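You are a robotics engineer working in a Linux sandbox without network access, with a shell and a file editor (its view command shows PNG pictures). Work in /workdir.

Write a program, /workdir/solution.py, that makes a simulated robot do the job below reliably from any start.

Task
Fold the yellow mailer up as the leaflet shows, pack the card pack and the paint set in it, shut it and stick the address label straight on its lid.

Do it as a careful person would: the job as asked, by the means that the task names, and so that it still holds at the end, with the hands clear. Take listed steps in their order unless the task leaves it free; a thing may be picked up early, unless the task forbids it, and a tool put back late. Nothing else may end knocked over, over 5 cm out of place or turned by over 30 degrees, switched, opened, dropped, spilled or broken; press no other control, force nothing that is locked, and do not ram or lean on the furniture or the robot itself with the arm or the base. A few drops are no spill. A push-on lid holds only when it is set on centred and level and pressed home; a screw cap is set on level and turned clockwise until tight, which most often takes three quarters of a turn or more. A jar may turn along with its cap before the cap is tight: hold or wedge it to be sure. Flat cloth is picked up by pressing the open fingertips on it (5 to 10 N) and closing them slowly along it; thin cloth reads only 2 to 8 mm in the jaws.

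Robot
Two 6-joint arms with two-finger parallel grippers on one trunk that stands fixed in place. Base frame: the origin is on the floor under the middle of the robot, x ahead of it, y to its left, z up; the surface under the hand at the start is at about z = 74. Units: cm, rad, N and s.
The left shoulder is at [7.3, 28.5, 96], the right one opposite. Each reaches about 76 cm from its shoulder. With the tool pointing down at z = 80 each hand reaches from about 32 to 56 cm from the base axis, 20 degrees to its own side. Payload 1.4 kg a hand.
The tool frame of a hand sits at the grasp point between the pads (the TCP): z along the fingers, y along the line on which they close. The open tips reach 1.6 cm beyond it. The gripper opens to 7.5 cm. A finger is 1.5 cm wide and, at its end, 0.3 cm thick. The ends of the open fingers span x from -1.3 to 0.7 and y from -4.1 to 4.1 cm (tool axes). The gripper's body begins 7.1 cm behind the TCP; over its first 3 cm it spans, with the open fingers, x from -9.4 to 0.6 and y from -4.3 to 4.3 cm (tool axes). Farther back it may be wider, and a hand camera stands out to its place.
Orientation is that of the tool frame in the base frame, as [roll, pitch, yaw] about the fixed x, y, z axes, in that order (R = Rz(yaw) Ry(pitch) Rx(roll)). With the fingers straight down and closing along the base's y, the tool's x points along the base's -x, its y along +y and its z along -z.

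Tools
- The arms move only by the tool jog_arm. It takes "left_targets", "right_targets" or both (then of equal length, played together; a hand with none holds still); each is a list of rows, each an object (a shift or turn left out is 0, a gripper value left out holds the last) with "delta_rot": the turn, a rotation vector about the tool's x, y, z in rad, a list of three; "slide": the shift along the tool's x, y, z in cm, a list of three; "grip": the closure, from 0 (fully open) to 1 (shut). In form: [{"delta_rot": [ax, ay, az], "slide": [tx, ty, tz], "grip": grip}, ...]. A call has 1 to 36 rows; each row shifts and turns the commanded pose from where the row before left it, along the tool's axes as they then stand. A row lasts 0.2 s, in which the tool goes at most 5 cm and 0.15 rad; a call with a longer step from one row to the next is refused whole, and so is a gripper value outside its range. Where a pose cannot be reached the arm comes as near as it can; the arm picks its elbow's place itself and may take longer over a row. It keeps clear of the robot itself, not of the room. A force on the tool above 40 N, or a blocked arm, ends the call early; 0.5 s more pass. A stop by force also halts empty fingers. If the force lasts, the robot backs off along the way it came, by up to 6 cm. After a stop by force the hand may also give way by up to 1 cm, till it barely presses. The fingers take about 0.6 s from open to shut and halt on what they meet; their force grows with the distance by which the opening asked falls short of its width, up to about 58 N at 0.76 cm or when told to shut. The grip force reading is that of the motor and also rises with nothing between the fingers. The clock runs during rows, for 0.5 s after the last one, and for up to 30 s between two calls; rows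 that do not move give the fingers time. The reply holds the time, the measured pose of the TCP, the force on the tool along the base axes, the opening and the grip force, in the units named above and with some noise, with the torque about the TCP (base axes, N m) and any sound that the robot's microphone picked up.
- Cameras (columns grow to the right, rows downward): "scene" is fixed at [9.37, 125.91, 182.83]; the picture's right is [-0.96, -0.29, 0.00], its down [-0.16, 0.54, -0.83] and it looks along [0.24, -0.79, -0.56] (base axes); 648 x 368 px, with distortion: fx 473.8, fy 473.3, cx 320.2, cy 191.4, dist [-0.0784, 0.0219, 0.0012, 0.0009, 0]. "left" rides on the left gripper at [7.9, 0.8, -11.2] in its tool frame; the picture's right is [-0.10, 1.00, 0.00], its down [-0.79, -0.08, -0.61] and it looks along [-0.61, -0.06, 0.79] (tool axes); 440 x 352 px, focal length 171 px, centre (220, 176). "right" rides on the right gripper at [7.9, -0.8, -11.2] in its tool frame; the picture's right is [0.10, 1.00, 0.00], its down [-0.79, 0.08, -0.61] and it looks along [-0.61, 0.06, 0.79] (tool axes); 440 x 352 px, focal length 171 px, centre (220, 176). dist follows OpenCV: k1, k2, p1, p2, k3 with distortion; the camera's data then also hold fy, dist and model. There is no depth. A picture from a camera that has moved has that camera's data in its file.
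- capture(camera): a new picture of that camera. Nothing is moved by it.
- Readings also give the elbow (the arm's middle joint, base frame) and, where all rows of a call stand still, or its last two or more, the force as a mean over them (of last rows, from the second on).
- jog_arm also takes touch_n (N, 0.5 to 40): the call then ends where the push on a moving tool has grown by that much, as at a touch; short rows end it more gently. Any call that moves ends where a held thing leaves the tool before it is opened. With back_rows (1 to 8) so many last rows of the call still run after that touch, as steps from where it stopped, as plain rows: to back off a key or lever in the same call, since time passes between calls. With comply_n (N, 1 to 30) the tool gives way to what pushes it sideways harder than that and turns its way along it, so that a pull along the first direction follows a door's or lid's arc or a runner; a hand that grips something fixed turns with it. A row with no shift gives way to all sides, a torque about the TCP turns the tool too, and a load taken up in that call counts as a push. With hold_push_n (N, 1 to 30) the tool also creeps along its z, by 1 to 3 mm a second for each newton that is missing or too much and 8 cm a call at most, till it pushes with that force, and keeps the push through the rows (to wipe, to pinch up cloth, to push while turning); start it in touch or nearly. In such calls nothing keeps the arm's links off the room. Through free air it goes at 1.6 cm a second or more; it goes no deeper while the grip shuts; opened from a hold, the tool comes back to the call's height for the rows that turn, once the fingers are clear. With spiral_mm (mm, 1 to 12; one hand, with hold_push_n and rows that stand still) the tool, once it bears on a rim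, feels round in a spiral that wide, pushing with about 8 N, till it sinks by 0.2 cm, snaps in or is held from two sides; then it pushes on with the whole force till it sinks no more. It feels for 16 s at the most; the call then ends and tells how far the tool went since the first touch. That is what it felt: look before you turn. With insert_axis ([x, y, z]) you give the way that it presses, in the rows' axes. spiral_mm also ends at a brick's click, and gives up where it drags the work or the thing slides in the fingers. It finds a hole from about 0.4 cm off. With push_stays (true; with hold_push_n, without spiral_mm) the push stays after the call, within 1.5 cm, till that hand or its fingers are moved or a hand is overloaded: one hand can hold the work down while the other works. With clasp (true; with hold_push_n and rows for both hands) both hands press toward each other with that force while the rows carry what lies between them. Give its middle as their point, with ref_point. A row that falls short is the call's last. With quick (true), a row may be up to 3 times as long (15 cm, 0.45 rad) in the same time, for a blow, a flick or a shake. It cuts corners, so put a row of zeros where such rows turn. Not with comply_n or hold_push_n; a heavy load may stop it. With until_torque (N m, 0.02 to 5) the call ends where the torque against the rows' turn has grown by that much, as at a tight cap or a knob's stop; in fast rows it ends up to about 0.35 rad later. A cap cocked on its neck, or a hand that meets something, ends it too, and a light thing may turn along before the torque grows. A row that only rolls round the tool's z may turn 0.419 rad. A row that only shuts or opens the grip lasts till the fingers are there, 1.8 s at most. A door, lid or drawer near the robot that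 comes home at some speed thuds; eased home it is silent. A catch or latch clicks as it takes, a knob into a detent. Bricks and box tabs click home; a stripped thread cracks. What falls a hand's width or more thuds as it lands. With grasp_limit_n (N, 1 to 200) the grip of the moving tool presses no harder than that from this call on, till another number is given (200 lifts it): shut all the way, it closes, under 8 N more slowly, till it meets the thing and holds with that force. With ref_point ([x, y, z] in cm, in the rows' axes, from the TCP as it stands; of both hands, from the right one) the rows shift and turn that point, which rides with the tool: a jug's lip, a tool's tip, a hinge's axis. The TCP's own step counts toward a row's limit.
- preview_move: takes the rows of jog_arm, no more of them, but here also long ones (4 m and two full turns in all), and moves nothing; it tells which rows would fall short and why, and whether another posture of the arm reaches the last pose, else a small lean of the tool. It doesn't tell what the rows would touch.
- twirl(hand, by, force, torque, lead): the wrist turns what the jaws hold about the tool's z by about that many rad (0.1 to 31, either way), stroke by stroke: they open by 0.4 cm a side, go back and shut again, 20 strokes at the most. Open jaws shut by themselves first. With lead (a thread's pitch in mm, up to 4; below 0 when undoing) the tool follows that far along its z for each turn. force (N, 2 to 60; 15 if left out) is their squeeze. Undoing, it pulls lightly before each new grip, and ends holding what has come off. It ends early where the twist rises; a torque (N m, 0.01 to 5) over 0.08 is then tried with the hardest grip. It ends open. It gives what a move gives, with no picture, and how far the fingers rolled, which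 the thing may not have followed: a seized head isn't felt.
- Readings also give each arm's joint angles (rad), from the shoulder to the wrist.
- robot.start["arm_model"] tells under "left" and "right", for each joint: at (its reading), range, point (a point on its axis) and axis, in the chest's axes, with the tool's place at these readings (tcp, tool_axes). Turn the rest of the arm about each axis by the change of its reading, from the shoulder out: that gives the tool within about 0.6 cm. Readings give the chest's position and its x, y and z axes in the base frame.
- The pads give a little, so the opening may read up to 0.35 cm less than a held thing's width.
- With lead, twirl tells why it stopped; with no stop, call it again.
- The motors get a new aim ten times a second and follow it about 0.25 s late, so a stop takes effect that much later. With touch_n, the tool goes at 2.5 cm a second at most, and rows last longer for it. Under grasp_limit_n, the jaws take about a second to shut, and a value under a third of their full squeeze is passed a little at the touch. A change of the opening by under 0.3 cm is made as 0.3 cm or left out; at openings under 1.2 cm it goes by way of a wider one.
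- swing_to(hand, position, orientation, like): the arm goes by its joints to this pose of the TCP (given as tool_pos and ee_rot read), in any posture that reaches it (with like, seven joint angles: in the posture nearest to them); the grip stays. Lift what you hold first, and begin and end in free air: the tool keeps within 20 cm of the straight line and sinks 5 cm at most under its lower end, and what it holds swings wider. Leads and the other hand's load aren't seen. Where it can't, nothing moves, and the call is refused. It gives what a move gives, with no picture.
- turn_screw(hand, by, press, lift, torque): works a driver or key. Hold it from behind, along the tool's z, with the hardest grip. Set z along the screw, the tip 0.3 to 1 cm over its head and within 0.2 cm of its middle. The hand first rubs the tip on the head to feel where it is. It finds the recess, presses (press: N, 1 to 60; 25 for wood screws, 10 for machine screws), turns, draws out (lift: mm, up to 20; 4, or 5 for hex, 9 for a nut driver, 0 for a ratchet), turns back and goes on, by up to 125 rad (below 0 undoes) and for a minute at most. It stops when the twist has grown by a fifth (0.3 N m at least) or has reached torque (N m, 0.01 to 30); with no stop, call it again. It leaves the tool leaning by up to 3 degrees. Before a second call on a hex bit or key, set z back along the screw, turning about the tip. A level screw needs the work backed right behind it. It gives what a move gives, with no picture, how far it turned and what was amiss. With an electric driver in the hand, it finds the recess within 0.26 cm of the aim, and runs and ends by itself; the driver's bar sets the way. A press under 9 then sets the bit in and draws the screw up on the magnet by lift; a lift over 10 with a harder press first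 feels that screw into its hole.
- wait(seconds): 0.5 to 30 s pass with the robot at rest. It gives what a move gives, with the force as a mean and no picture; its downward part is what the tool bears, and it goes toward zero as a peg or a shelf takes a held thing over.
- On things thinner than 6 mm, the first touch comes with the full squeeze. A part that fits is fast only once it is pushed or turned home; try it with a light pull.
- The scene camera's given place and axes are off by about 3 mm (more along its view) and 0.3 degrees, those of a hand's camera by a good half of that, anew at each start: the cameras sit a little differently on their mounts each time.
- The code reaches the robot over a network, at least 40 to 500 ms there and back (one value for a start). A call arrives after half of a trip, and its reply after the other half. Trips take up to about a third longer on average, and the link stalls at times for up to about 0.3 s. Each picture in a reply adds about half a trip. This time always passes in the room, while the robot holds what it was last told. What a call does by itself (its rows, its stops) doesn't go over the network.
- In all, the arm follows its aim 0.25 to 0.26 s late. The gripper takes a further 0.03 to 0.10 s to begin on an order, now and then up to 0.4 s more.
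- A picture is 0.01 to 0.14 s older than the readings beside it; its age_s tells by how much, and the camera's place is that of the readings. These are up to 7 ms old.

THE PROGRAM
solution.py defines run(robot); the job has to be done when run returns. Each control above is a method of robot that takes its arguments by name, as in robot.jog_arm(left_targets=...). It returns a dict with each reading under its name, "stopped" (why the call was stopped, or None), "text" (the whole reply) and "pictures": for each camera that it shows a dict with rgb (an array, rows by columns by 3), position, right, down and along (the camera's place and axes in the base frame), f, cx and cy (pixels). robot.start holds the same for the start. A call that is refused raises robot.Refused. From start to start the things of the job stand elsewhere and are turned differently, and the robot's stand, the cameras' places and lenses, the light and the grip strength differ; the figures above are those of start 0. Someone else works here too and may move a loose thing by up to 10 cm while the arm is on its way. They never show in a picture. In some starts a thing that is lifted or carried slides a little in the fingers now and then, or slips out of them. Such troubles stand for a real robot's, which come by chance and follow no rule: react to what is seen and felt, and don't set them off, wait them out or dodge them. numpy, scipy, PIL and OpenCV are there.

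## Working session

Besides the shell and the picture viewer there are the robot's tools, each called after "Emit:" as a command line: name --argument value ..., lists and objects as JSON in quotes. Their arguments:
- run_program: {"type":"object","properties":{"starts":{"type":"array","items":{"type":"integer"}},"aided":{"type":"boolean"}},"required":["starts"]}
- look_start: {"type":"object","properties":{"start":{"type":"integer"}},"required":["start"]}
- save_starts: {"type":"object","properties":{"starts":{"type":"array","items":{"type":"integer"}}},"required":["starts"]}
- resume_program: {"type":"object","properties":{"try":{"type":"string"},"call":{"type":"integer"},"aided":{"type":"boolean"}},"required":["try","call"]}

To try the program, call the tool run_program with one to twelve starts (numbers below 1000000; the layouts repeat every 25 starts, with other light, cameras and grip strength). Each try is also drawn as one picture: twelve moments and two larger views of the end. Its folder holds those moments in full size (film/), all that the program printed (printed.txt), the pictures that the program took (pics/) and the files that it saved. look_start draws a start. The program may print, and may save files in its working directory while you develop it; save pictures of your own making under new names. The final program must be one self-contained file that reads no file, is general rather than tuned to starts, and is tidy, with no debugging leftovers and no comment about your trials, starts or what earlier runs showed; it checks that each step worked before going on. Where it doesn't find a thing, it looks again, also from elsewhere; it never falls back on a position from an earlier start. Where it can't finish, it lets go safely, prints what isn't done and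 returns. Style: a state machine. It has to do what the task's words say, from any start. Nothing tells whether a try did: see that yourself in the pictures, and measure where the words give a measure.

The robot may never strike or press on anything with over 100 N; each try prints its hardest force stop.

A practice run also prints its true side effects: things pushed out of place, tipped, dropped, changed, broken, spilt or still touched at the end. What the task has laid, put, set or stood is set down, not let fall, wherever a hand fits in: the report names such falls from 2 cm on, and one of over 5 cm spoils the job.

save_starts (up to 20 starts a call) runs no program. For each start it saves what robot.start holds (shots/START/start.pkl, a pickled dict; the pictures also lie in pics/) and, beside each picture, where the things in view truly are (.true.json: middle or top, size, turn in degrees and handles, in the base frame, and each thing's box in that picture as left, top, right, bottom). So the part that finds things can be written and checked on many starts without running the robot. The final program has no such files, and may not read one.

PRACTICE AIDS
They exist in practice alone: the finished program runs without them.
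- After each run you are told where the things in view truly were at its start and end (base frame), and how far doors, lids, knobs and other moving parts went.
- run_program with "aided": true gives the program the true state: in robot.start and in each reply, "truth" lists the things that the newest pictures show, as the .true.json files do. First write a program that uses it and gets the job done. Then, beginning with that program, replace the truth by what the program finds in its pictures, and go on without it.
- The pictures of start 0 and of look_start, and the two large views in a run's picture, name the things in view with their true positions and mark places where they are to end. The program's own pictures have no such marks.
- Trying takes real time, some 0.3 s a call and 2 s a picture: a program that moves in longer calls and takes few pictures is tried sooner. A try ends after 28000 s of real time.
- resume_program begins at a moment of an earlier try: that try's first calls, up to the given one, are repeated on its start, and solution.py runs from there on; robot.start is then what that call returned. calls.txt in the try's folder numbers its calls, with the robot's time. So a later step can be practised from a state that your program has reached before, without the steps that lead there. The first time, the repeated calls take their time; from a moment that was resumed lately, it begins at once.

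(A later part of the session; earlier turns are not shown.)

Emit:
run_program --starts '[132,133,134,135,136,137,138,139,140,141,142,143]' --aided true

```text
start 132: the program ran to its end; ended at 1250 s after 768 calls; force stops 1, the hardest at 40 N; side effects: none; picture: runs/080_start132/film.png
truly, at the start (base frame, cm): yellow mailer middle [40.0, -17.0, 74.1], turned -70.0 degrees; card pack middle [38.1, -46.6, 76.0], turned -113.0 degrees; yellow mailer inside top [40.3, -16.8, 74.3], turned -70.0 degrees; paint set middle [47.0, -51.1, 76.0], turned -120.0 degrees; address label middle [51.3, 18.0, 81.5], turned -102.0 degrees; yellow mailer left front ear middle [27.8, -9.0, 74.1], turned to -0.0 degrees (shut 90.0, open 0.0); yellow mailer left inner wall middle [33.6, 1.0, 74.1], turned to 0.0 degrees (shut 90.0, open 0.0); yellow mailer left wall top middle [34.7, -2.1, 74.1], turned to 0.0 degrees (shut 90.0, open 0.0); yellow mailer left outer wall middle [35.8, -5.3, 74.1], turned to -0.0 degrees (shut 90.0, open 0.0); yellow mailer left back ear middle [44.4, -3.1, 74.1], turned to 0.0 degrees (shut 90.0, open 0.0); yellow mailer front wall middle [31.6, -20.0, 74.1], turned to 0.0 degrees (shut 90.0, open 0.0); yellow mailer back wall middle [48.4, -14.0, 74.1], turned to -0.0 degrees (shut 90.0, open 0.0); yellow mailer left lid wing middle [53.3, -1.1, 74.1], turned to 0.0 degrees (shut 90.0, open 0.0); small goods board middle [42.5, -48.9, 74.5], turned -117.0 degrees; yellow mailer right front ear middle [35.5, -30.9, 74.1], turned to -0.0 degrees (shut 90.0, open 0.0); yellow mailer lid middle [56.7, -11.0, 74.1], turned to -0.0 degrees (shut 90.0, open 0.0)
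truly, at the end (base frame, cm): address label middle [45.5, -10.0, 80.2], turned -106.0 degrees; yellow mailer right wall top middle [41.8, -18.9, 80.3], turned to 80.1 degrees (shut 90.0, open 0.0); yellow mailer right outer wall middle [41.7, -19.2, 77.2], turned to 89.6 degrees (shut 90.0, open 0.0); yellow mailer right inner wall middle [41.9, -18.6, 77.4], turned to 99.1 degrees (shut 90.0, open 0.0); folded painting t-shirt middle [47.0, 41.5, 77.1], turned -89.0 degrees; folded painting t-shirt middle [48.0, 41.9, 75.0], turned -91.0 degrees; yellow mailer lid middle [44.5, -10.3, 80.0], turned to 91.2 degrees (shut 90.0, open 0.0); yellow mailer front wall middle [38.8, -8.5, 77.2], turned to 89.3 degrees (shut 90.0, open 0.0); small goods board middle [42.5, -48.9, 74.5], turned -117.0 degrees; label feeder middle [55.1, 17.2, 77.7], turned -102.0 degrees; yellow mailer left wall top middle [47.2, -1.7, 80.3], turned to 90.4 degrees (shut 90.0, open 0.0); yellow mailer left inner wall middle [47.1, -2.1, 77.2], turned to 88.9 degrees (shut 90.0, open 0.0); yellow mailer left outer wall middle [47.3, -1.4, 77.2], turned to 89.6 degrees (shut 90.0, open 0.0)
truly, parts that move: yellow mailer left front ear turns from 90 (shut) to 0 (open) degrees: -0 at the start, -20.7 to 166.2 on the way, 89.5 at the end; yellow mailer left inner wall turns from 90 (shut) to 0 (open) degrees: 0 at the start, 0 to 137 on the way, 88.9 at the end; yellow mailer left wall top turns from 90 (shut) to 0 (open) degrees: 0 at the start, -2.2 to 92.3 on the way, 90.4 at the end; yellow mailer left outer wall turns from 90 (shut) to 0 (open) degrees: -0 at the start, -0.1 to 99.7 on the way, 89.6 at the end; yellow mailer left back ear turns from 90 (shut) to 0 (open) degrees: 0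 at the start, 0 to 160 on the way, 89.5 at the end; yellow mailer front wall turns from 90 (shut) to 0 (open) degrees: 0 at the start, 0 to 144 on the way, 89.3 at the end; yellow mailer back wall turns from 90 (shut) to 0 (open) degrees: -0 at the start, -0.4 to 92.4 on the way, 91.1 at the end; yellow mailer left lid wing turns from 90 (shut) to 0 (open) degrees: 0 at the start, -1.4 to 170.3 on the way, 93.4 at the end
END None

start 133: the program ran to its end; ended at 1373 s after 699 calls; force stops 0; side effects: none; picture: runs/080_start133/film.png
truly, at the start (base frame, cm): yellow mailer middle [39.2, 3.3, 74.1], turned -128.0 degrees; card pack middle [31.6, -28.9, 76.0], turned -87.0 degrees; yellow mailer inside top [39.5, 3.0, 74.3], turned -128.0 degrees; paint set middle [41.6, -29.0, 76.0], turned -94.0 degrees; address label middle [33.5, 35.7, 81.5], turned -79.0 degrees; yellow mailer front wall middle [32.1, 8.7, 74.1], turned to 0.0 degrees (shut 90.0, open 0.0); yellow mailer left front ear middle [39.3, 17.8, 74.1], turned to -0.0 degrees (shut 90.0, open 0.0); yellow mailer right front ear middle [25.1, -0.5, 74.1], turned to -0.0 degrees (shut 90.0, open 0.0); yellow mailer right inner wall middle [27.4, -11.8, 74.1], turned to 0.0 degrees (shut 90.0, open 0.0); yellow mailer right wall top middle [29.5, -9.2, 74.1], turned to 0.0 degrees (shut 90.0, open 0.0); yellow mailer right outer wall middle [31.6, -6.5, 74.1], turned to -0.0 degrees (shut 90.0, open 0.0); yellow mailer left outer wall middle [46.8, 13.0, 74.1], turned to -0.0 degrees (shut 90.0, open 0.0); yellow mailer right back ear middle [39.0, -11.3, 74.1], turned to 0.0 degrees (shut 90.0, open 0.0); yellow mailer left wall top middle [48.8, 15.7, 74.1],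 turned to 0.0 degrees (shut 90.0, open 0.0); yellow mailer back wall middle [46.2, -2.2, 74.1], turned to -0.0 degrees (shut 90.0, open 0.0); yellow mailer left inner wall middle [50.9, 18.4, 74.1], turned to 0.0 degrees (shut 90.0, open 0.0)
truly, at the end (base frame, cm): address label middle [41.6, 5.4, 80.2], turned -92.0 degrees; label feeder middle [37.2, 36.4, 77.7], turned -79.0 degrees; small goods board middle [36.6, -29.0, 74.5], turned -91.0 degrees; yellow mailer left wall top middle [41.4, 14.1, 80.3], turned to 80.1 degrees (shut 90.0, open 0.0); yellow mailer left outer wall middle [41.4, 14.4, 77.2], turned to 89.6 degrees (shut 90.0, open 0.0); yellow mailer left inner wall middle [41.4, 13.7, 77.4], turned to 99.2 degrees (shut 90.0, open 0.0); yellow mailer lid middle [41.0, 5.1, 80.0], turned to 91.1 degrees (shut 90.0, open 0.0); yellow mailer front wall middle [35.0, 5.4, 77.2], turned to 89.2 degrees (shut 90.0, open 0.0); yellow mailer right wall top middle [40.5, -3.9, 80.3], turned to 87.7 degrees (shut 90.0, open 0.0); folded painting t-shirt middle [37.0, 56.5, 77.1], turned -89.0 degrees; yellow mailer right outer wall middle [40.5, -4.3, 77.2], turned to 89.6 degrees (shut 90.0, open 0.0); blue ringed brush middle [57.0, -41.2, 76.1], turned -90.0 degrees; yellow mailer right inner wall middle [40.6, -3.5, 77.3], turned to 91.6 degrees (shut 90.0, open 0.0); red ringed brush middle [57.0, -44.3, 76.1], turned -90.0 degrees; folded painting t-shirt middle [38.0, 57.0, 75.0], turned -91.0 degrees; yellow ringed brush middle [57.0, -47.4, 76.1], turned -90.0 degrees
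truly, parts that move: yellow mailer front wall turns from 90 (shut) to 0 (open) degrees: 0 at the start, 0 to 147.3 on the way, 89.2 at the end; yellow mailer left front ear turns from 90 (shut) to 0 (open) degrees: -0 at the start, -28.2 to 170.2 on the way, 89.5 at the end; yellow mailer right front ear turns from 90 (shut) to 0 (open) degrees: -0 at the start, -28.2 to 159.7 on the way, 89.5 at the end; yellow mailer right inner wall turns from 90 (shut) to 0 (open) degrees: 0 at the start, -4 to 135.1 on the way, 91.6 at the end; yellow mailer right wall top turns from 90 (shut) to 0 (open) degrees: 0 at the start, -2 to 90 on the way, 87.7 at the end; yellow mailer right outer wall turns from 90 (shut) to 0 (open) degrees: -0 at the start, -0.9 to 100.3 on the way, 89.6 at the end; yellow mailer left outer wall turns from 90 (shut) to 0 (open) degrees: -0 at the start, -0.4 to 90.6 on the way, 89.6 at the end; yellow mailer right back ear turns from 90 (shut) to 0 (open) degrees: 0 at the start, 0 to 160.3 on the way, 89.5 at the end
END None

start 134: the program ran to its end; ended at 1339 s after 729 calls; force stops 0; side effects: none; picture: runs/080_start134/film.png
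truly, at the start (base frame, cm): yellow mailer middle [40.5, -1.9, 74.1], turned -127.0 degrees; card pack middle [33.0, -32.0, 76.0], turned -96.0 degrees; yellow mailer inside top [40.8, -2.1, 74.3], turned -127.0 degrees; paint set middle [42.8, -33.8, 76.0], turned -103.0 degrees; address label middle [45.7, 30.0, 81.5], turned -73.0 degrees; yellow mailer front wall middle [33.4, 3.5, 74.1], turned to 0.0 degrees (shut 90.0, open 0.0); yellow mailer right inner wall middle [29.0, -17.1, 74.1], turned to 0.0 degrees (shut 90.0, open 0.0); yellow mailer right wall top middle [31.0, -14.5, 74.1], turned to 0.0 degrees (shut 90.0, open 0.0); yellow mailer left front ear middle [40.5, 12.7, 74.1], turned to -0.0 degrees (shut 90.0, open 0.0); small goods board middle [37.9, -32.9, 74.5], turned -100.0 degrees; yellow mailer right back ear middle [40.5, -16.5, 74.1], turned to 0.0 degrees (shut 90.0, open 0.0); yellow mailer right outer wall middle [33.0, -11.8, 74.1], turned to -0.0 degrees (shut 90.0, open 0.0); yellow mailer right front ear middle [26.5, -5.8, 74.1], turned to -0.0 degrees (shut 90.0, open 0.0); yellow mailer left outer wall middle [48.0, 8.0, 74.1], turned to -0.0 degrees (shut 90.0, open 0.0); yellow mailer right lid wing middle [48.4, -21.0, 74.1], turned to 0.0 degrees (shut 90.0, open 0.0); yellow mailer left wall top middle [50.1, 10.7, 74.1], turned to 0.0 degrees (shut 90.0, open 0.0)
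truly, at the end (base frame, cm): address label middle [43.4, -0.3, 80.2], turned -95.0 degrees; small goods board middle [37.9, -32.9, 74.5], turned -100.0 degrees; label feeder middle [49.4, 31.1, 77.7], turned -74.0 degrees; yellow mailer right wall top middle [42.3, -9.4, 80.3], turned to 89.3 degrees (shut 90.0, open 0.0); yellow mailer right outer wall middle [42.2, -9.8, 77.2], turned to 89.6 degrees (shut 90.0, open 0.0); yellow mailer right inner wall middle [42.3, -9.0, 77.3], turned to 90.0 degrees (shut 90.0, open 0.0); folded painting t-shirt middle [42.0, 51.5, 77.1], turned -89.0 degrees; yellow mailer left wall top middle [44.0, 8.5, 80.3], turned to 84.7 degrees (shut 90.0, open 0.0); folded painting t-shirt middle [43.0, 51.9, 75.0], turned -91.0 degrees; yellow mailer left outer wall middle [44.1, 8.9, 77.2], turned to 89.6 degrees (shut 90.0, open 0.0); yellow mailer left inner wall middle [44.0, 8.1, 77.3], turned to 94.6 degrees (shut 90.0, open 0.0); yellow mailer lid middle [43.2, -0.5, 80.0], turned to 91.2 degrees (shut 90.0, open 0.0); yellow mailer front wall middle [37.2, 0.1, 77.2], turned to 89.3 degrees (shut 90.0, open 0.0); blue ringed brush middle [62.0, -46.2, 76.1], turned -90.0 degrees; red ringed brush middle [62.0, -49.3, 76.1], turned -90.0 degrees; yellow ringed brush middle [62.0, -52.4, 76.1], turned -90.0 degrees
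truly, parts that move: yellow mailer front wall turns from 90 (shut) to 0 (open) degrees: 0 at the start, 0 to 148.7 on the way, 89.3 at the end; yellow mailer right inner wall turns from 90 (shut) to 0 (open) degrees: 0 at the start, 0 to 132.3 on the way, 90 at the end; yellow mailer right wall top turns from 90 (shut) to 0 (open) degrees: 0 at the start, -1.9 to 92.9 on the way, 89.3 at the end; yellow mailer left front ear turns from 90 (shut) to 0 (open) degrees: -0 at the start, -33.6 to 165.4 on the way, 89.5 at the end; yellow mailer right back ear turns from 90 (shut) to 0 (open) degrees: 0 at the start, 0 to 164.4 on the way, 89.5 at the end; yellow mailer right outer wall turns from 90 (shut) to 0 (open) degrees: -0 at the start, -0.2 to 103.2 on the way, 89.6 at the end; yellow mailer right front ear turns from 90 (shut) to 0 (open) degrees: -0 at the start, -33.6 to 161.1 on the way, 89.5 at the end; yellow mailer left outer wall turns from 90 (shut) to 0 (open) degrees: -0 at the start, -0.1 to 90.6 on the way, 89.6 at the end
END None

start 135: the program ran to its end; ended at 1205 s after 777 calls; force stops 0; side effects: none; picture: runs/080_start135/film.png
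truly, at the start (base frame, cm): yellow mailer middle [41.2, -6.3, 74.1], turned -79.0 degrees; card pack middle [31.2, -38.0, 76.0], turned -168.0 degrees; yellow mailer inside top [41.6, -6.2, 74.3], turned -79.0 degrees; paint set middle [32.5, -47.9, 76.0], turned -175.0 degrees; address label middle [43.5, 23.0, 81.5], turned -94.0 degrees; folded painting t-shirt middle [42.0, 46.5, 77.1], turned -89.0 degrees; folded painting t-shirt middle [43.0, 46.9, 75.0], turned -91.0 degrees; yellow mailer right front ear middle [34.8, -19.4, 74.1], turned to -0.0 degrees (shut 90.0, open 0.0); label feeder middle [47.3, 22.8, 77.7], turned -94.0 degrees; yellow mailer right wall top middle [44.3, -21.8, 74.1], turned to 0.0 degrees (shut 90.0, open 0.0); yellow mailer right outer wall middle [43.6, -18.4, 74.1], turned to -0.0 degrees (shut 90.0, open 0.0); yellow mailer right inner wall middle [44.9, -25.0, 74.1], turned to 0.0 degrees (shut 90.0, open 0.0); yellow mailer front wall middle [32.5, -8.0, 74.1], turned to 0.0 degrees (shut 90.0, open 0.0); small goods board middle [31.8, -42.9, 74.5], turned -172.0 degrees; yellow mailer left inner wall middle [37.5, 12.5, 74.1], turned to 0.0 degrees (shut 90.0, open 0.0); yellow mailer right back ear middle [52.1, -15.9, 74.1], turned to 0.0 degrees (shut 90.0, open 0.0)
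truly, at the end (base frame, cm): address label middle [42.2, -7.2, 80.2], turned -92.0 degrees; label feeder middle [47.3, 22.8, 77.7], turned -93.0 degrees; yellow mailer right wall top middle [42.4, -16.4, 80.3], turned to 88.4 degrees (shut 90.0, open 0.0); small goods board middle [31.8, -42.9, 74.5], turned -172.0 degrees; yellow mailer right outer wall middle [42.4, -16.8, 77.2], turned to 89.5 degrees (shut 90.0, open 0.0); yellow mailer right inner wall middle [42.4, -16.1, 77.3], turned to 90.9 degrees (shut 90.0, open 0.0); folded painting t-shirt middle [42.0, 46.5, 77.1], turned -89.0 degrees; folded painting t-shirt middle [43.0, 46.9, 75.0], turned -91.0 degrees; yellow mailer front wall middle [36.7, -7.3, 77.2], turned to 89.3 degrees (shut 90.0, open 0.0); yellow mailer lid middle [42.7, -7.4, 80.0], turned to 91.2 degrees (shut 90.0, open 0.0); yellow mailer left wall top middle [42.9, 1.6, 80.3], turned to 89.0 degrees (shut 90.0, open 0.0); yellow mailer left outer wall middle [42.9, 1.9, 77.2], turned to 89.6 degrees (shut 90.0, open 0.0); yellow mailer left inner wall middle [42.8, 1.2, 77.3], turned to 90.3 degrees (shut 90.0, open 0.0); blue ringed brush middle [62.0, -51.2, 76.1], turned -90.0 degrees; red ringed brush middle [62.0, -54.4, 76.1], turned -90.0 degrees
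truly, parts that move: yellow mailer right front ear turns from 90 (shut) to 0 (open) degrees: -0 at the start, -19.5 to 172 on the way, 89.5 at the end; yellow mailer right wall top turns from 90 (shut) to 0 (open) degrees: 0 at the start, -2.2 to 90.7 on the way, 88.4 at the end; yellow mailer right outer wall turns from 90 (shut) to 0 (open) degrees: -0 at the start, -0.2 to 90.6 on the way, 89.5 at the end; yellow mailer right inner wall turns from 90 (shut) to 0 (open) degrees: 0 at the start, -0.3 to 138.3 on the way, 90.9 at the end; yellow mailer front wall turns from 90 (shut) to 0 (open) degrees: 0 at the start, 0 to 143.7 on the way, 89.3 at the end; yellow mailer left inner wall turns from 90 (shut) to 0 (open) degrees: 0 at the start, -7.6 to 138.7 on the way, 90.3 at the end; yellow mailer right back ear turns from 90 (shut) to 0 (open) degrees: 0 at the start, 0 to 168.9 on the way, 89.5 at the end; yellow mailer left wall top turns from 90 (shut) to 0 (open) degrees: 0 at the start, -2.4 to 92.2 on the way, 89 at the end
END None

start 136: the program ran to its end; ended at 1303 s after 699 calls; force stops 0; side effects: none; picture: runs/080_start136/film.png
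truly, at the start (base frame, cm): yellow mailer middle [46.0, -7.9, 74.1], turned -119.0 degrees; card pack middle [42.3, -38.6, 76.0], turned -99.0 degrees; yellow mailer inside top [46.3, -8.1, 74.3], turned -119.0 degrees; paint set middle [52.0, -40.8, 76.0], turned -106.0 degrees; address label middle [41.8, 24.9, 81.5], turned -78.0 degrees; yellow mailer front wall middle [38.2, -3.6, 74.1], turned to 0.0 degrees (shut 90.0, open 0.0); yellow mailer left front ear middle [43.9, 6.5, 74.1], turned to -0.0 degrees (shut 90.0, open 0.0); yellow mailer right front ear middle [32.7, -13.8, 74.1], turned to -0.0 degrees (shut 90.0, open 0.0); yellow mailer left outer wall middle [52.0, 3.0, 74.1], turned to -0.0 degrees (shut 90.0, open 0.0); label feeder middle [45.6, 25.7, 77.7], turned -78.0 degrees; yellow mailer left wall top middle [53.6, 6.0, 74.1], turned to 0.0 degrees (shut 90.0, open 0.0); yellow mailer right outer wall middle [40.0, -18.7, 74.1], turned to -0.0 degrees (shut 90.0, open 0.0); yellow mailer left inner wall middle [55.2, 8.9, 74.1], turned to 0.0 degrees (shut 90.0, open 0.0); yellow mailer right wall top middle [38.4, -21.7, 74.1], turned to 0.0 degrees (shut 90.0, open 0.0); yellow mailer right inner wall middle [36.8, -24.6, 74.1], turned to 0.0 degrees (shut 90.0, open 0.0); yellow mailer back wall middle [53.9, -12.2, 74.1], turned to -0.0 degrees (shut 90.0, open 0.0)
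truly, at the end (base frame, cm): address label middle [43.6, 1.6, 80.2], turned -95.0 degrees; label feeder middle [45.6, 25.7, 77.7], turned -78.0 degrees; yellow mailer left wall top middle [44.4, 10.1, 80.3], turned to 83.1 degrees (shut 90.0, open 0.0); small goods board middle [47.2, -39.7, 74.5], turned -103.0 degrees; yellow mailer left outer wall middle [44.5, 10.4, 77.2], turned to 89.6 degrees (shut 90.0, open 0.0); folded painting t-shirt middle [47.0, 46.5, 77.1], turned -89.0 degrees; yellow mailer left inner wall middle [44.4, 9.7, 77.3], turned to 96.2 degrees (shut 90.0, open 0.0); yellow mailer right wall top middle [43.1, -7.9, 80.3], turned to 87.5 degrees (shut 90.0, open 0.0); folded painting t-shirt middle [48.0, 46.9, 75.0], turned -91.0 degrees; yellow mailer right outer wall middle [43.1, -8.2, 77.2], turned to 89.6 degrees (shut 90.0, open 0.0); yellow mailer right inner wall middle [43.1, -7.5, 77.3], turned to 91.8 degrees (shut 90.0, open 0.0); yellow mailer front wall middle [37.8, 1.6, 77.2], turned to 89.3 degrees (shut 90.0, open 0.0); yellow mailer lid middle [43.8, 1.1, 80.0], turned to 91.2 degrees (shut 90.0, open 0.0)
truly, parts that move: yellow mailer front wall turns from 90 (shut) to 0 (open) degrees: 0 at the start, 0 to 147.5 on the way, 89.3 at the end; yellow mailer left front ear turns from 90 (shut) to 0 (open) degrees: -0 at the start, -29 to 164.4 on the way, 89.5 at the end; yellow mailer right front ear turns from 90 (shut) to 0 (open) degrees: -0 at the start, -29 to 166.2 on the way, 89.5 at the end; yellow mailer left outer wall turns from 90 (shut) to 0 (open) degrees: -0 at the start, -0.2 to 101.8 on the way, 89.6 at the end; yellow mailer left wall top turns from 90 (shut) to 0 (open) degrees: 0 at the start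, -2.1 to 89.8 on the way, 83.1 at the end; yellow mailer right outer wall turns from 90 (shut) to 0 (open) degrees: -0 at the start, -0.3 to 90.6 on the way, 89.6 at the end; yellow mailer left inner wall turns from 90 (shut) to 0 (open) degrees: 0 at the start, -5.5 to 135.4 on the way, 96.2 at the end; yellow mailer right wall top turns from 90 (shut) to 0 (open) degrees: 0 at the start, -2.3 to 90.2 on the way, 87.5 at the end
END None

start 137: the simulator could not run this start; take another

start 138: the program ran to its end; ended at 1189 s after 678 calls; force stops 1, the hardest at 40 N; side effects: none; picture: runs/080_start138/film.png
truly, at the start (base frame, cm): yellow mailer middle [36.6, -8.9, 74.1], turned -57.0 degrees; card pack middle [29.7, -43.2, 76.0], turned -83.0 degrees; yellow mailer inside top [37.0, -8.7, 74.3], turned -57.0 degrees; paint set middle [39.7, -42.7, 76.0], turned -90.0 degrees; address label middle [36.3, 25.4, 81.5], turned -110.0 degrees; yellow mailer left outer wall middle [29.8, 1.4, 74.1], turned to -0.0 degrees (shut 90.0, open 0.0); yellow mailer left wall top middle [27.9, 4.2, 74.1], turned to 0.0 degrees (shut 90.0, open 0.0); yellow mailer left inner wall middle [26.1, 7.0, 74.1], turned to 0.0 degrees (shut 90.0, open 0.0); yellow mailer left front ear middle [22.9, -4.1, 74.1], turned to -0.0 degrees (shut 90.0, open 0.0); yellow mailer left back ear middle [37.6, 5.6, 74.1], turned to 0.0 degrees (shut 90.0, open 0.0); yellow mailer right front ear middle [35.7, -23.5, 74.1], turned to -0.0 degrees (shut 90.0, open 0.0); yellow mailer front wall middle [29.2, -13.9, 74.1], turned to 0.0 degrees (shut 90.0, open 0.0); yellow mailer back wall middle [44.1, -4.0, 74.1], turned to -0.0 degrees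 (shut 90.0, open 0.0); small goods board middle [34.7, -42.9, 74.5], turned -87.0 degrees; yellow mailer right outer wall middle [43.5, -19.3, 74.1], turned to -0.0 degrees (shut 90.0, open 0.0); yellow mailer left lid wing middle [45.8, 9.6, 74.1], turned to 0.0 degrees (shut 90.0, open 0.0)
truly, at the end (base frame, cm): address label middle [38.7, -6.6, 80.2], turned -95.0 degrees; label feeder middle [39.8, 24.2, 77.7], turned -110.0 degrees; yellow mailer right wall top middle [37.9, -16.0, 80.3], turned to 79.4 degrees (shut 90.0, open 0.0); yellow mailer right outer wall middle [37.9, -16.3, 77.2], turned to 89.6 degrees (shut 90.0, open 0.0); yellow mailer right inner wall middle [38.0, -15.6, 77.4], turned to 99.8 degrees (shut 90.0, open 0.0); folded painting t-shirt middle [37.0, 46.5, 77.1], turned -89.0 degrees; small goods board middle [34.7, -42.9, 74.5], turned -87.0 degrees; folded painting t-shirt middle [38.0, 46.9, 75.0], turned -91.0 degrees; yellow mailer lid middle [38.8, -7.0, 80.0], turned to 91.1 degrees (shut 90.0, open 0.0); yellow mailer front wall middle [32.8, -6.5, 77.2], turned to 89.2 degrees (shut 90.0, open 0.0); yellow mailer back wall middle [44.5, -7.5, 77.2], turned to 91.2 degrees (shut 90.0, open 0.0); yellow mailer left wall top middle [39.5, 2.0, 80.2], turned to 90.8 degrees (shut 90.0, open 0.0); yellow mailer left outer wall middle [39.6, 2.3, 77.2], turned to 89.6 degrees (shut 90.0, open 0.0); yellow mailer left inner wall middle [39.5, 1.6, 77.2], turned to 88.6 degrees (shut 90.0, open 0.0); blue ringed brush middle [57.0, -51.2, 76.1], turned -90.0 degrees; red ringed brush middle [57.0, -54.4, 76.1], turned -90.0 degrees
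truly, parts that move: yellow mailer left outer wall turns from 90 (shut) to 0 (open) degrees: -0 at the start, -0.3 to 99.8 on the way, 89.6 at the end; yellow mailer left wall top turns from 90 (shut) to 0 (open) degrees: 0 at the start, -1.9 to 94 on the way, 90.8 at the end; yellow mailer left inner wall turns from 90 (shut) to 0 (open) degrees: 0 at the start, -2.9 to 137.2 on the way, 88.6 at the end; yellow mailer left front ear turns from 90 (shut) to 0 (open) degrees: -0 at the start, -25.9 to 162.8 on the way, 89.5 at the end; yellow mailer left back ear turns from 90 (shut) to 0 (open) degrees: 0 at the start, 0 to 163.3 on the way, 89.5 at the end; yellow mailer right front ear turns from 90 (shut) to 0 (open) degrees: -0 at the start, -25.9 to 170.7 on the way, 89.5 at the end; yellow mailer front wall turns from 90 (shut) to 0 (open) degrees: 0 at the start, 0 to 146 on the way, 89.2 at the end; yellow mailer back wall turns from 90 (shut) to 0 (open) degrees: -0 at the start, -0.3 to 92.4 on the way, 91.2 at the end
END None

start 139: the program ran to its end; ended at 1232 s after 710 calls; force stops 0; side effects: none; picture: runs/080_start139/film.png
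truly, at the start (base frame, cm): yellow mailer middle [48.9, -10.4, 74.1], turned -113.0 degrees; card pack middle [41.9, -46.3, 76.0], turned -76.0 degrees; yellow mailer inside top [49.2, -10.5, 74.3], turned -113.0 degrees; paint set middle [51.8, -44.4, 76.0], turned -83.0 degrees; address label middle [50.5, 19.4, 81.5], turned -70.0 degrees; yellow mailer right inner wall middle [41.4, -27.9, 74.1], turned to 0.0 degrees (shut 90.0, open 0.0); yellow mailer right wall top middle [42.7, -24.9, 74.1], turned to 0.0 degrees (shut 90.0, open 0.0); yellow mailer right outer wall middle [44.0, -21.8, 74.1], turned to -0.0 degrees (shut 90.0, open 0.0); yellow mailer right front ear middle [36.2, -17.6, 74.1], turned to -0.0 degrees (shut 90.0, open 0.0); small goods board middle [46.9, -45.3, 74.5], turned -80.0 degrees; yellow mailer right back ear middle [52.4, -24.5, 74.1], turned to 0.0 degrees (shut 90.0, open 0.0); yellow mailer front wall middle [40.6, -6.9, 74.1], turned to 0.0 degrees (shut 90.0, open 0.0); yellow mailer left front ear middle [45.3, 3.8, 74.1], turned to -0.0 degrees (shut 90.0, open 0.0); yellow mailer right lid wing middle [61.2, -26.9, 74.1], turned to 0.0 degrees (shut 90.0, open 0.0); yellow mailer back wall middle [57.1, -13.9, 74.1], turned to -0.0 degrees (shut 90.0, open 0.0); yellow mailer left outer wall middle [53.7, 1.1, 74.1], turned to -0.0 degrees (shut 90.0, open 0.0)
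truly, at the end (base frame, cm): address label middle [44.5, -8.7, 80.2], turned -87.0 degrees; yellow mailer right wall top middle [44.9, -18.2, 80.3], turned to 78.4 degrees (shut 90.0, open 0.0); yellow mailer right outer wall middle [44.9, -18.5, 77.2], turned to 89.7 degrees (shut 90.0, open 0.0); yellow mailer right inner wall middle [44.8, -17.8, 77.4], turned to 100.7 degrees (shut 90.0, open 0.0); folded painting t-shirt middle [47.0, 41.5, 77.1], turned -89.0 degrees; yellow mailer front wall middle [38.5, -9.4, 77.2], turned to 89.2 degrees (shut 90.0, open 0.0); yellow mailer lid middle [44.5, -9.2, 80.0], turned to 91.1 degrees (shut 90.0, open 0.0); folded painting t-shirt middle [48.0, 41.9, 75.0], turned -91.0 degrees; small goods board middle [46.9, -45.3, 74.5], turned -80.0 degrees; label feeder middle [54.1, 20.7, 77.7], turned -70.0 degrees; yellow mailer left wall top middle [44.0, -0.1, 80.2], turned to 91.0 degrees (shut 90.0, open 0.0); yellow mailer left inner wall middle [44.1, -0.5, 77.2], turned to 88.3 degrees (shut 90.0, open 0.0); yellow mailer left outer wall middle [44.0, 0.2, 77.2], turned to 89.6 degrees (shut 90.0, open 0.0)
truly, parts that move: yellow mailer right inner wall turns from 90 (shut) to 0 (open) degrees: 0 at the start, 0 to 139.2 on the way, 100.7 at the end; yellow mailer right wall top turns from 90 (shut) to 0 (open) degrees: 0 at the start, -2.2 to 80.3 on the way, 78.4 at the end; yellow mailer right outer wall turns from 90 (shut) to 0 (open) degrees: -0 at the start, -0.2 to 90.6 on the way, 89.7 at the end; yellow mailer right front ear turns from 90 (shut) to 0 (open) degrees: -0 at the start, -21.3 to 169.7 on the way, 89.5 at the end; yellow mailer right back ear turns from 90 (shut) to 0 (open) degrees: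 0 at the start, 0 to 164.6 on the way, 89.5 at the end; yellow mailer front wall turns from 90 (shut) to 0 (open) degrees: 0 at the start, 0 to 144.2 on the way, 89.2 at the end; yellow mailer left front ear turns from 90 (shut) to 0 (open) degrees: -0 at the start, -21.3 to 159.8 on the way, 89.5 at the end; yellow mailer right lid wing turns from 90 (shut) to 0 (open) degrees: 0 at the start, -1 to 172 on the way, 89.7 at the end
END None

start 140: the program ran to its end; ended at 1260 s after 700 calls; force stops 0; side effects: none; picture: runs/080_start140/film.png
truly, at the start (base frame, cm): yellow mailer middle [34.0, -2.0, 74.1], turned -80.0 degrees; card pack middle [29.1, -30.9, 76.0], turned -131.0 degrees; yellow mailer inside top [34.3, -1.9, 74.3], turned -80.0 degrees; paint set middle [36.2, -38.0, 76.0], turned -138.0 degrees; address label middle [27.8, 33.2, 81.5], turned -65.0 degrees; yellow mailer left outer wall middle [31.7, 10.2, 74.1], turned to -0.0 degrees (shut 90.0, open 0.0); yellow mailer left wall top middle [31.1, 13.5, 74.1], turned to 0.0 degrees (shut 90.0, open 0.0); yellow mailer right inner wall middle [37.4, -20.8, 74.1], turned to 0.0 degrees (shut 90.0, open 0.0); yellow mailer right wall top middle [36.8, -17.5, 74.1], turned to 0.0 degrees (shut 90.0, open 0.0); yellow mailer left back ear middle [40.5, 11.0, 74.1], turned to 0.0 degrees (shut 90.0, open 0.0); yellow mailer left inner wall middle [30.5, 16.8, 74.1], turned to 0.0 degrees (shut 90.0, open 0.0); yellow mailer right front ear middle [27.4, -15.0, 74.1], turned to -0.0 degrees (shut 90.0, open 0.0); yellow mailer left front ear middle [23.2, 7.8, 74.1], turned to -0.0 degrees (shut 90.0, open 0.0); yellow mailer right outer wall middle [36.2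, -14.2, 74.1], turned to -0.0 degrees (shut 90.0, open 0.0); small goods board middle [32.7, -34.4, 74.5], turned -135.0 degrees; yellow mailer back wall middle [42.8, -0.4, 74.1], turned to -0.0 degrees (shut 90.0, open 0.0)
truly, at the end (base frame, cm): address label middle [43.8, -0.5, 80.2], turned -97.0 degrees; label feeder middle [31.2, 34.8, 77.7], turned -65.0 degrees; small goods board middle [32.7, -34.4, 74.5], turned -135.0 degrees; yellow mailer right wall top middle [42.4, -9.6, 80.3], turned to 86.2 degrees (shut 90.0, open 0.0); yellow mailer right outer wall middle [42.4, -10.0, 77.2], turned to 89.6 degrees (shut 90.0, open 0.0); yellow mailer left wall top middle [44.7, 8.3, 80.2], turned to 92.2 degrees (shut 90.0, open 0.0); yellow mailer right inner wall middle [42.5, -9.2, 77.3], turned to 93.1 degrees (shut 90.0, open 0.0); yellow mailer left outer wall middle [44.7, 8.6, 77.2], turned to 89.6 degrees (shut 90.0, open 0.0); yellow mailer left inner wall middle [44.6, 7.9, 77.2], turned to 87.2 degrees (shut 90.0, open 0.0); folded painting t-shirt middle [37.0, 56.5, 77.1], turned -89.0 degrees; blue ringed brush middle [57.0, -41.2, 76.1], turned -90.0 degrees; folded painting t-shirt middle [38.0, 56.9, 75.0], turned -91.0 degrees; red ringed brush middle [57.0, -44.3, 76.1], turned -90.0 degrees; yellow mailer front wall middle [37.7, 0.1, 77.2], turned to 89.3 degrees (shut 90.0, open 0.0); yellow mailer lid middle [43.6, -0.7, 80.0], turned to 91.2 degrees (shut 90.0, open 0.0); yellow ringed brush middle [57.0, -47.4, 76.1], turned -90.0 degrees
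truly, parts that move: yellow mailer left outer wall turns from 90 (shut) to 0 (open) degrees: -0 at the start, -0.1 to 90.6 on the way, 89.6 at the end; yellow mailer left wall top turns from 90 (shut) to 0 (open) degrees: 0 at the start, -2.2 to 94 on the way, 92.2 at the end; yellow mailer right inner wall turns from 90 (shut) to 0 (open) degrees: 0 at the start, -6.4 to 137 on the way, 93.1 at the end; yellow mailer right wall top turns from 90 (shut) to 0 (open) degrees: 0 at the start, -2 to 88.5 on the way, 86.2 at the end; yellow mailer left back ear turns from 90 (shut) to 0 (open) degrees: 0 at the start, 0 to 172 on the way, 89.5 at the end; yellow mailer left inner wall turns from 90 (shut) to 0 (open) degrees: 0 at the start, 0 to 138.9 on the way, 87.2 at the end; yellow mailer right front ear turns from 90 (shut) to 0 (open) degrees: -0 at the start, -27.9 to 161 on the way, 89.5 at the end; yellow mailer left front ear turns from 90 (shut) to 0 (open) degrees: -0 at the start, -27.9 to 168.5 on the way, 89.5 at the end
END None

start 141: the program ran to its end; ended at 1335 s after 721 calls; force stops 0; side effects: none; picture: runs/080_start141/film.png
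truly, at the start (base frame, cm): yellow mailer middle [45.8, -15.0, 74.1], turned -119.0 degrees; card pack middle [30.3, -47.0, 76.0], turned -89.0 degrees; yellow mailer inside top [46.1, -15.2, 74.3], turned -119.0 degrees; paint set middle [40.3, -47.6, 76.0], turned -96.0 degrees; address label middle [40.2, 22.8, 81.5], turned -117.0 degrees; yellow mailer front wall middle [38.0, -10.7, 74.1], turned to 0.0 degrees (shut 90.0, open 0.0); yellow mailer right inner wall middle [36.5, -31.7, 74.1], turned to 0.0 degrees (shut 90.0, open 0.0); yellow mailer left front ear middle [43.7, -0.6, 74.1], turned to -0.0 degrees (shut 90.0, open 0.0); yellow mailer right wall top middle [38.1, -28.8, 74.1], turned to 0.0 degrees (shut 90.0, open 0.0); yellow mailer right outer wall middle [39.7, -25.8, 74.1], turned to -0.0 degrees (shut 90.0, open 0.0); small goods board middle [35.3, -47.3, 74.5], turned -93.0 degrees; yellow mailer right front ear middle [32.4, -20.9, 74.1], turned to -0.0 degrees (shut 90.0, open 0.0); yellow mailer right back ear middle [47.8, -29.4, 74.1], turned to 0.0 degrees (shut 90.0, open 0.0); yellow mailer left outer wall middle [51.8, -4.2, 74.1], turned to -0.0 degrees (shut 90.0, open 0.0); label feeder middle [43.6, 21.1, 77.7], turned -117.0 degrees; yellow mailer left wall top middle [53.4, -1.2, 74.1], turned to 0.0 degrees (shut 90.0, open 0.0)
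truly, at the end (base frame, cm): address label middle [41.9, -6.8, 80.2], turned -89.0 degrees; yellow mailer right wall top middle [41.8, -16.1, 80.3], turned to 87.7 degrees (shut 90.0, open 0.0); label feeder middle [43.6, 21.1, 77.7], turned -117.0 degrees; folded painting t-shirt middle [42.0, 41.5, 77.1], turned -89.0 degrees; yellow mailer right outer wall middle [41.8, -16.4, 77.2], turned to 89.6 degrees (shut 90.0, open 0.0); yellow mailer right inner wall middle [41.8, -15.7, 77.3], turned to 91.7 degrees (shut 90.0, open 0.0); folded painting t-shirt middle [43.0, 41.9, 75.0], turned -91.0 degrees; small goods board middle [35.3, -47.3, 74.5], turned -93.0 degrees; yellow mailer front wall middle [35.8, -7.2, 77.2], turned to 89.3 degrees (shut 90.0, open 0.0); yellow mailer lid middle [41.8, -7.1, 80.0], turned to 91.0 degrees (shut 90.0, open 0.0); yellow mailer left wall top middle [41.6, 1.9, 80.3], turned to 89.1 degrees (shut 90.0, open 0.0); yellow mailer left outer wall middle [41.6, 2.3, 77.2], turned to 89.5 degrees (shut 90.0, open 0.0); yellow mailer left inner wall middle [41.6, 1.5, 77.3], turned to 90.3 degrees (shut 90.0, open 0.0); blue ringed brush middle [62.0, -56.2, 76.1], turned -90.0 degrees
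truly, parts that move: yellow mailer front wall turns from 90 (shut) to 0 (open) degrees: 0 at the start, 0 to 143.7 on the way, 89.3 at the end; yellow mailer right inner wall turns from 90 (shut) to 0 (open) degrees: 0 at the start, 0 to 140.7 on the way, 91.7 at the end; yellow mailer left front ear turns from 90 (shut) to 0 (open) degrees: -0 at the start, -19.1 to 159 on the way, 89.5 at the end; yellow mailer right wall top turns from 90 (shut) to 0 (open) degrees: 0 at the start, -2.3 to 89.3 on the way, 87.7 at the end; yellow mailer right outer wall turns from 90 (shut) to 0 (open) degrees: -0 at the start, -0.2 to 90.6 on the way, 89.6 at the end; yellow mailer right front ear turns from 90 (shut) to 0 (open) degrees: -0 at the start, -19.1 to 172 on the way, 89.5 at the end; yellow mailer right back ear turns from 90 (shut) to 0 (open) degrees: 0 at the start, 0 to 166.2 on the way, 89.5 at the end; yellow mailer left outer wall turns from 90 (shut) to 0 (open) degrees: -0 at the start, -0.2 to 101.2 on the way, 89.5 at the end
END None

start 142: the program ran to its end; ended at 1322 s after 716 calls; force stops 0; side effects: none; picture: runs/080_start142/film.png
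truly, at the start (base frame, cm): yellow mailer middle [39.6, 10.6, 74.1], turned -81.0 degrees; card pack middle [58.6, -23.1, 76.0], turned 96.0 degrees; yellow mailer inside top [40.0, 10.7, 74.3], turned -81.0 degrees; paint set middle [48.7, -23.3, 76.0], turned 89.0 degrees; address label middle [41.3, 42.8, 81.5], turned -98.0 degrees; yellow mailer left front ear middle [29.1, 20.8, 74.1], turned to -0.0 degrees (shut 90.0, open 0.0); yellow mailer front wall middle [30.8, 9.3, 74.1], turned to 0.0 degrees (shut 90.0, open 0.0); yellow mailer left outer wall middle [37.8, 22.9, 74.1], turned to -0.0 degrees (shut 90.0, open 0.0); yellow mailer left wall top middle [37.2, 26.2, 74.1], turned to 0.0 degrees (shut 90.0, open 0.0); yellow mailer left inner wall middle [36.7, 29.5, 74.1], turned to 0.0 degrees (shut 90.0, open 0.0); yellow mailer right front ear middle [32.6, -2.2, 74.1], turned to -0.0 degrees (shut 90.0, open 0.0); yellow mailer left back ear middle [46.6, 23.4, 74.1], turned to 0.0 degrees (shut 90.0, open 0.0); yellow mailer back wall middle [48.5, 12.0, 74.1], turned to -0.0 degrees (shut 90.0, open 0.0); yellow mailer right outer wall middle [41.5, -1.6, 74.1], turned to -0.0 degrees (shut 90.0, open 0.0); yellow mailer right wall top middle [42.0, -5.0, 74.1], turned to 0.0 degrees (shut 90.0, open 0.0); yellow mailer right back ear middle [50.1, 0.5, 74.1], turned to 0.0 degrees (shut 90.0, open 0.0)
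truly, at the end (base frame, cm): address label middle [41.1, 6.9, 80.2], turned -98.0 degrees; yellow mailer left wall top middle [42.8, 16.0, 80.3], turned to 83.3 degrees (shut 90.0, open 0.0); yellow mailer left outer wall middle [42.8, 16.3, 77.2], turned to 89.6 degrees (shut 90.0, open 0.0); yellow mailer left inner wall middle [42.7, 15.6, 77.3], turned to 96.0 degrees (shut 90.0, open 0.0); label feeder middle [45.1, 42.3, 77.7], turned -98.0 degrees; yellow mailer front wall middle [35.5, 7.9, 77.2], turned to 89.3 degrees (shut 90.0, open 0.0); yellow mailer lid middle [41.5, 7.0, 80.0], turned to 91.2 degrees (shut 90.0, open 0.0); small goods board middle [53.6, -23.2, 74.5], turned 92.0 degrees; yellow mailer right wall top middle [40.1, -1.9, 80.3], turned to 88.7 degrees (shut 90.0, open 0.0); yellow mailer right outer wall middle [40.0, -2.2, 77.2], turned to 89.5 degrees (shut 90.0, open 0.0); yellow mailer right inner wall middle [40.1, -1.5, 77.3], turned to 90.7 degrees (shut 90.0, open 0.0); blue ringed brush middle [62.0, -36.2, 76.1], turned -90.0 degrees; folded painting t-shirt middle [42.0, 61.5, 77.1], turned -89.0 degrees; red ringed brush middle [62.0, -39.3, 76.1], turned -90.0 degrees; yellow ringed brush middle [62.0, -42.4, 76.1], turned -90.0 degrees; folded painting t-shirt middle [43.0, 62.0, 75.0], turned -91.0 degrees
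truly, parts that move: yellow mailer left front ear turns from 90 (shut) to 0 (open) degrees: -0 at the start, -22.3 to 170.1 on the way, 89.5 at the end; yellow mailer front wall turns from 90 (shut) to 0 (open) degrees: 0 at the start, 0 to 144.7 on the way, 89.3 at the end; yellow mailer left outer wall turns from 90 (shut) to 0 (open) degrees: -0 at the start, -0.2 to 90.5 on the way, 89.6 at the end; yellow mailer left wall top turns from 90 (shut) to 0 (open) degrees: 0 at the start, -2.2 to 89.5 on the way, 83.3 at the end; yellow mailer left inner wall turns from 90 (shut) to 0 (open) degrees: 0 at the start, 0 to 139.5 on the way, 96 at the end; yellow mailer right front ear turns from 90 (shut) to 0 (open) degrees: -0 at the start, -22.3 to 161.3 on the way, 89.5 at the end; yellow mailer left back ear turns from 90 (shut) to 0 (open) degrees: 0 at the start, 0 to 168.5 on the way, 89.5 at the end; yellow mailer back wall turns from 90 (shut) to 0 (open) degrees: -0 at the start, -0.4 to 92.3 on the way, 91.1 at the end
END None

start 143: the program ran to its end; ended at 1298 s after 648 calls; force stops 0; side effects: none; picture: runs/080_start143/film.png
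truly, at the start (base frame, cm): yellow mailer middle [34.6, -13.4, 74.2], turned -104.0 degrees; card pack middle [29.4, -50.9, 76.0], turned 8.0 degrees; yellow mailer inside top [35.0, -13.5, 74.3], turned -104.0 degrees; paint set middle [28.7, -41.0, 76.1], turned 1.0 degrees; address label middle [41.2, 22.6, 81.5], turned -87.0 degrees; yellow mailer left front ear middle [28.9, 0.0, 74.2], turned to -0.0 degrees (shut 90.0, open 0.0); yellow mailer front wall middle [26.0, -11.3, 74.2], turned to -0.0 degrees (shut 90.0, open 0.0); yellow mailer right inner wall middle [30.0, -32.0, 74.1], turned to -0.0 degrees (shut 90.0, open 0.0); small goods board middle [29.1, -45.9, 74.6], turned 4.0 degrees; yellow mailer right wall top middle [30.8, -28.8, 74.2], turned to -0.0 degrees (shut 90.0, open 0.0); yellow mailer left outer wall middle [37.6, -1.4, 74.2], turned to -0.0 degrees (shut 90.0, open 0.0); yellow mailer right outer wall middle [31.7, -25.5, 74.2], turned to 0.0 degrees (shut 90.0, open 0.0); yellow mailer left wall top middle [38.4, 1.9, 74.2], turned to -0.0 degrees (shut 90.0, open 0.0); yellow mailer right front ear middle [23.3, -22.6, 74.2], turned to -0.0 degrees (shut 90.0, open 0.0); yellow mailer left inner wall middle [39.2, 5.1, 74.2], turned to -0.0 degrees (shut 90.0, open 0.0); yellow mailer right back ear middle [40.4, -26.8, 74.1], turned to 0.0 degrees (shut 90.0, open 0.0)
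truly, at the end (base frame, cm): address label middle [44.4, 1.0, 80.2], turned -96.0 degrees; folded painting t-shirt middle [37.0, 41.5, 77.1], turned -89.0 degrees; folded painting t-shirt middle [38.0, 42.0, 75.0], turned -91.0 degrees; label feeder middle [45.0, 22.8, 77.7], turned -87.0 degrees; small goods board middle [29.9, -46.4, 74.5], turned -1.0 degrees; yellow mailer right wall top middle [43.2, -8.5, 80.3], turned to 80.2 degrees (shut 90.0, open 0.0); yellow mailer right outer wall middle [43.2, -8.8, 77.2], turned to 89.6 degrees (shut 90.0, open 0.0); yellow mailer right inner wall middle [43.3, -8.1, 77.4], turned to 99.0 degrees (shut 90.0, open 0.0); yellow mailer left wall top middle [45.3, 9.4, 80.3], turned to 87.0 degrees (shut 90.0, open 0.0); yellow mailer left outer wall middle [45.3, 9.8, 77.2], turned to 89.6 degrees (shut 90.0, open 0.0); yellow mailer left inner wall middle [45.2, 9.1, 77.3], turned to 92.3 degrees (shut 90.0, open 0.0); yellow mailer lid middle [44.3, 0.5, 80.0], turned to 91.1 degrees (shut 90.0, open 0.0); yellow mailer front wall middle [38.3, 1.2, 77.2], turned to 89.2 degrees (shut 90.0, open 0.0); blue ringed brush middle [57.0, -56.2, 76.1], turned -90.0 degrees; red ringed brush middle [57.0, -59.3, 76.1], turned -90.0 degrees
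truly, parts that move: yellow mailer left front ear turns from 90 (shut) to 0 (open) degrees: -0 at the start, -21.2 to 157.6 on the way, 89.5 at the end; yellow mailer front wall turns from 90 (shut) to 0 (open) degrees: -0 at the start, -0 to 144.2 on the way, 89.2 at the end; yellow mailer right inner wall turns from 90 (shut) to 0 (open) degrees: -0 at the start, -0.1 to 139 on the way, 99 at the end; yellow mailer right wall top turns from 90 (shut) to 0 (open) degrees: -0 at the start, -2 to 89.3 on the way, 80.2 at the end; yellow mailer left outer wall turns from 90 (shut) to 0 (open) degrees: -0 at the start, -0.7 to 100.1 on the way, 89.6 at the end; yellow mailer right outer wall turns from 90 (shut) to 0 (open) degrees: 0 at the start, -0.1 to 90.6 on the way, 89.6 at the end; yellow mailer left wall top turns from 90 (shut) to 0 (open) degrees: -0 at the start, -3.1 to 91.4 on the way, 87 at the end; yellow mailer right front ear turns from 90 (shut) to 0 (open) degrees: -0 at the start, -21.2 to 172 on the way, 89.5 at the end
END None
```

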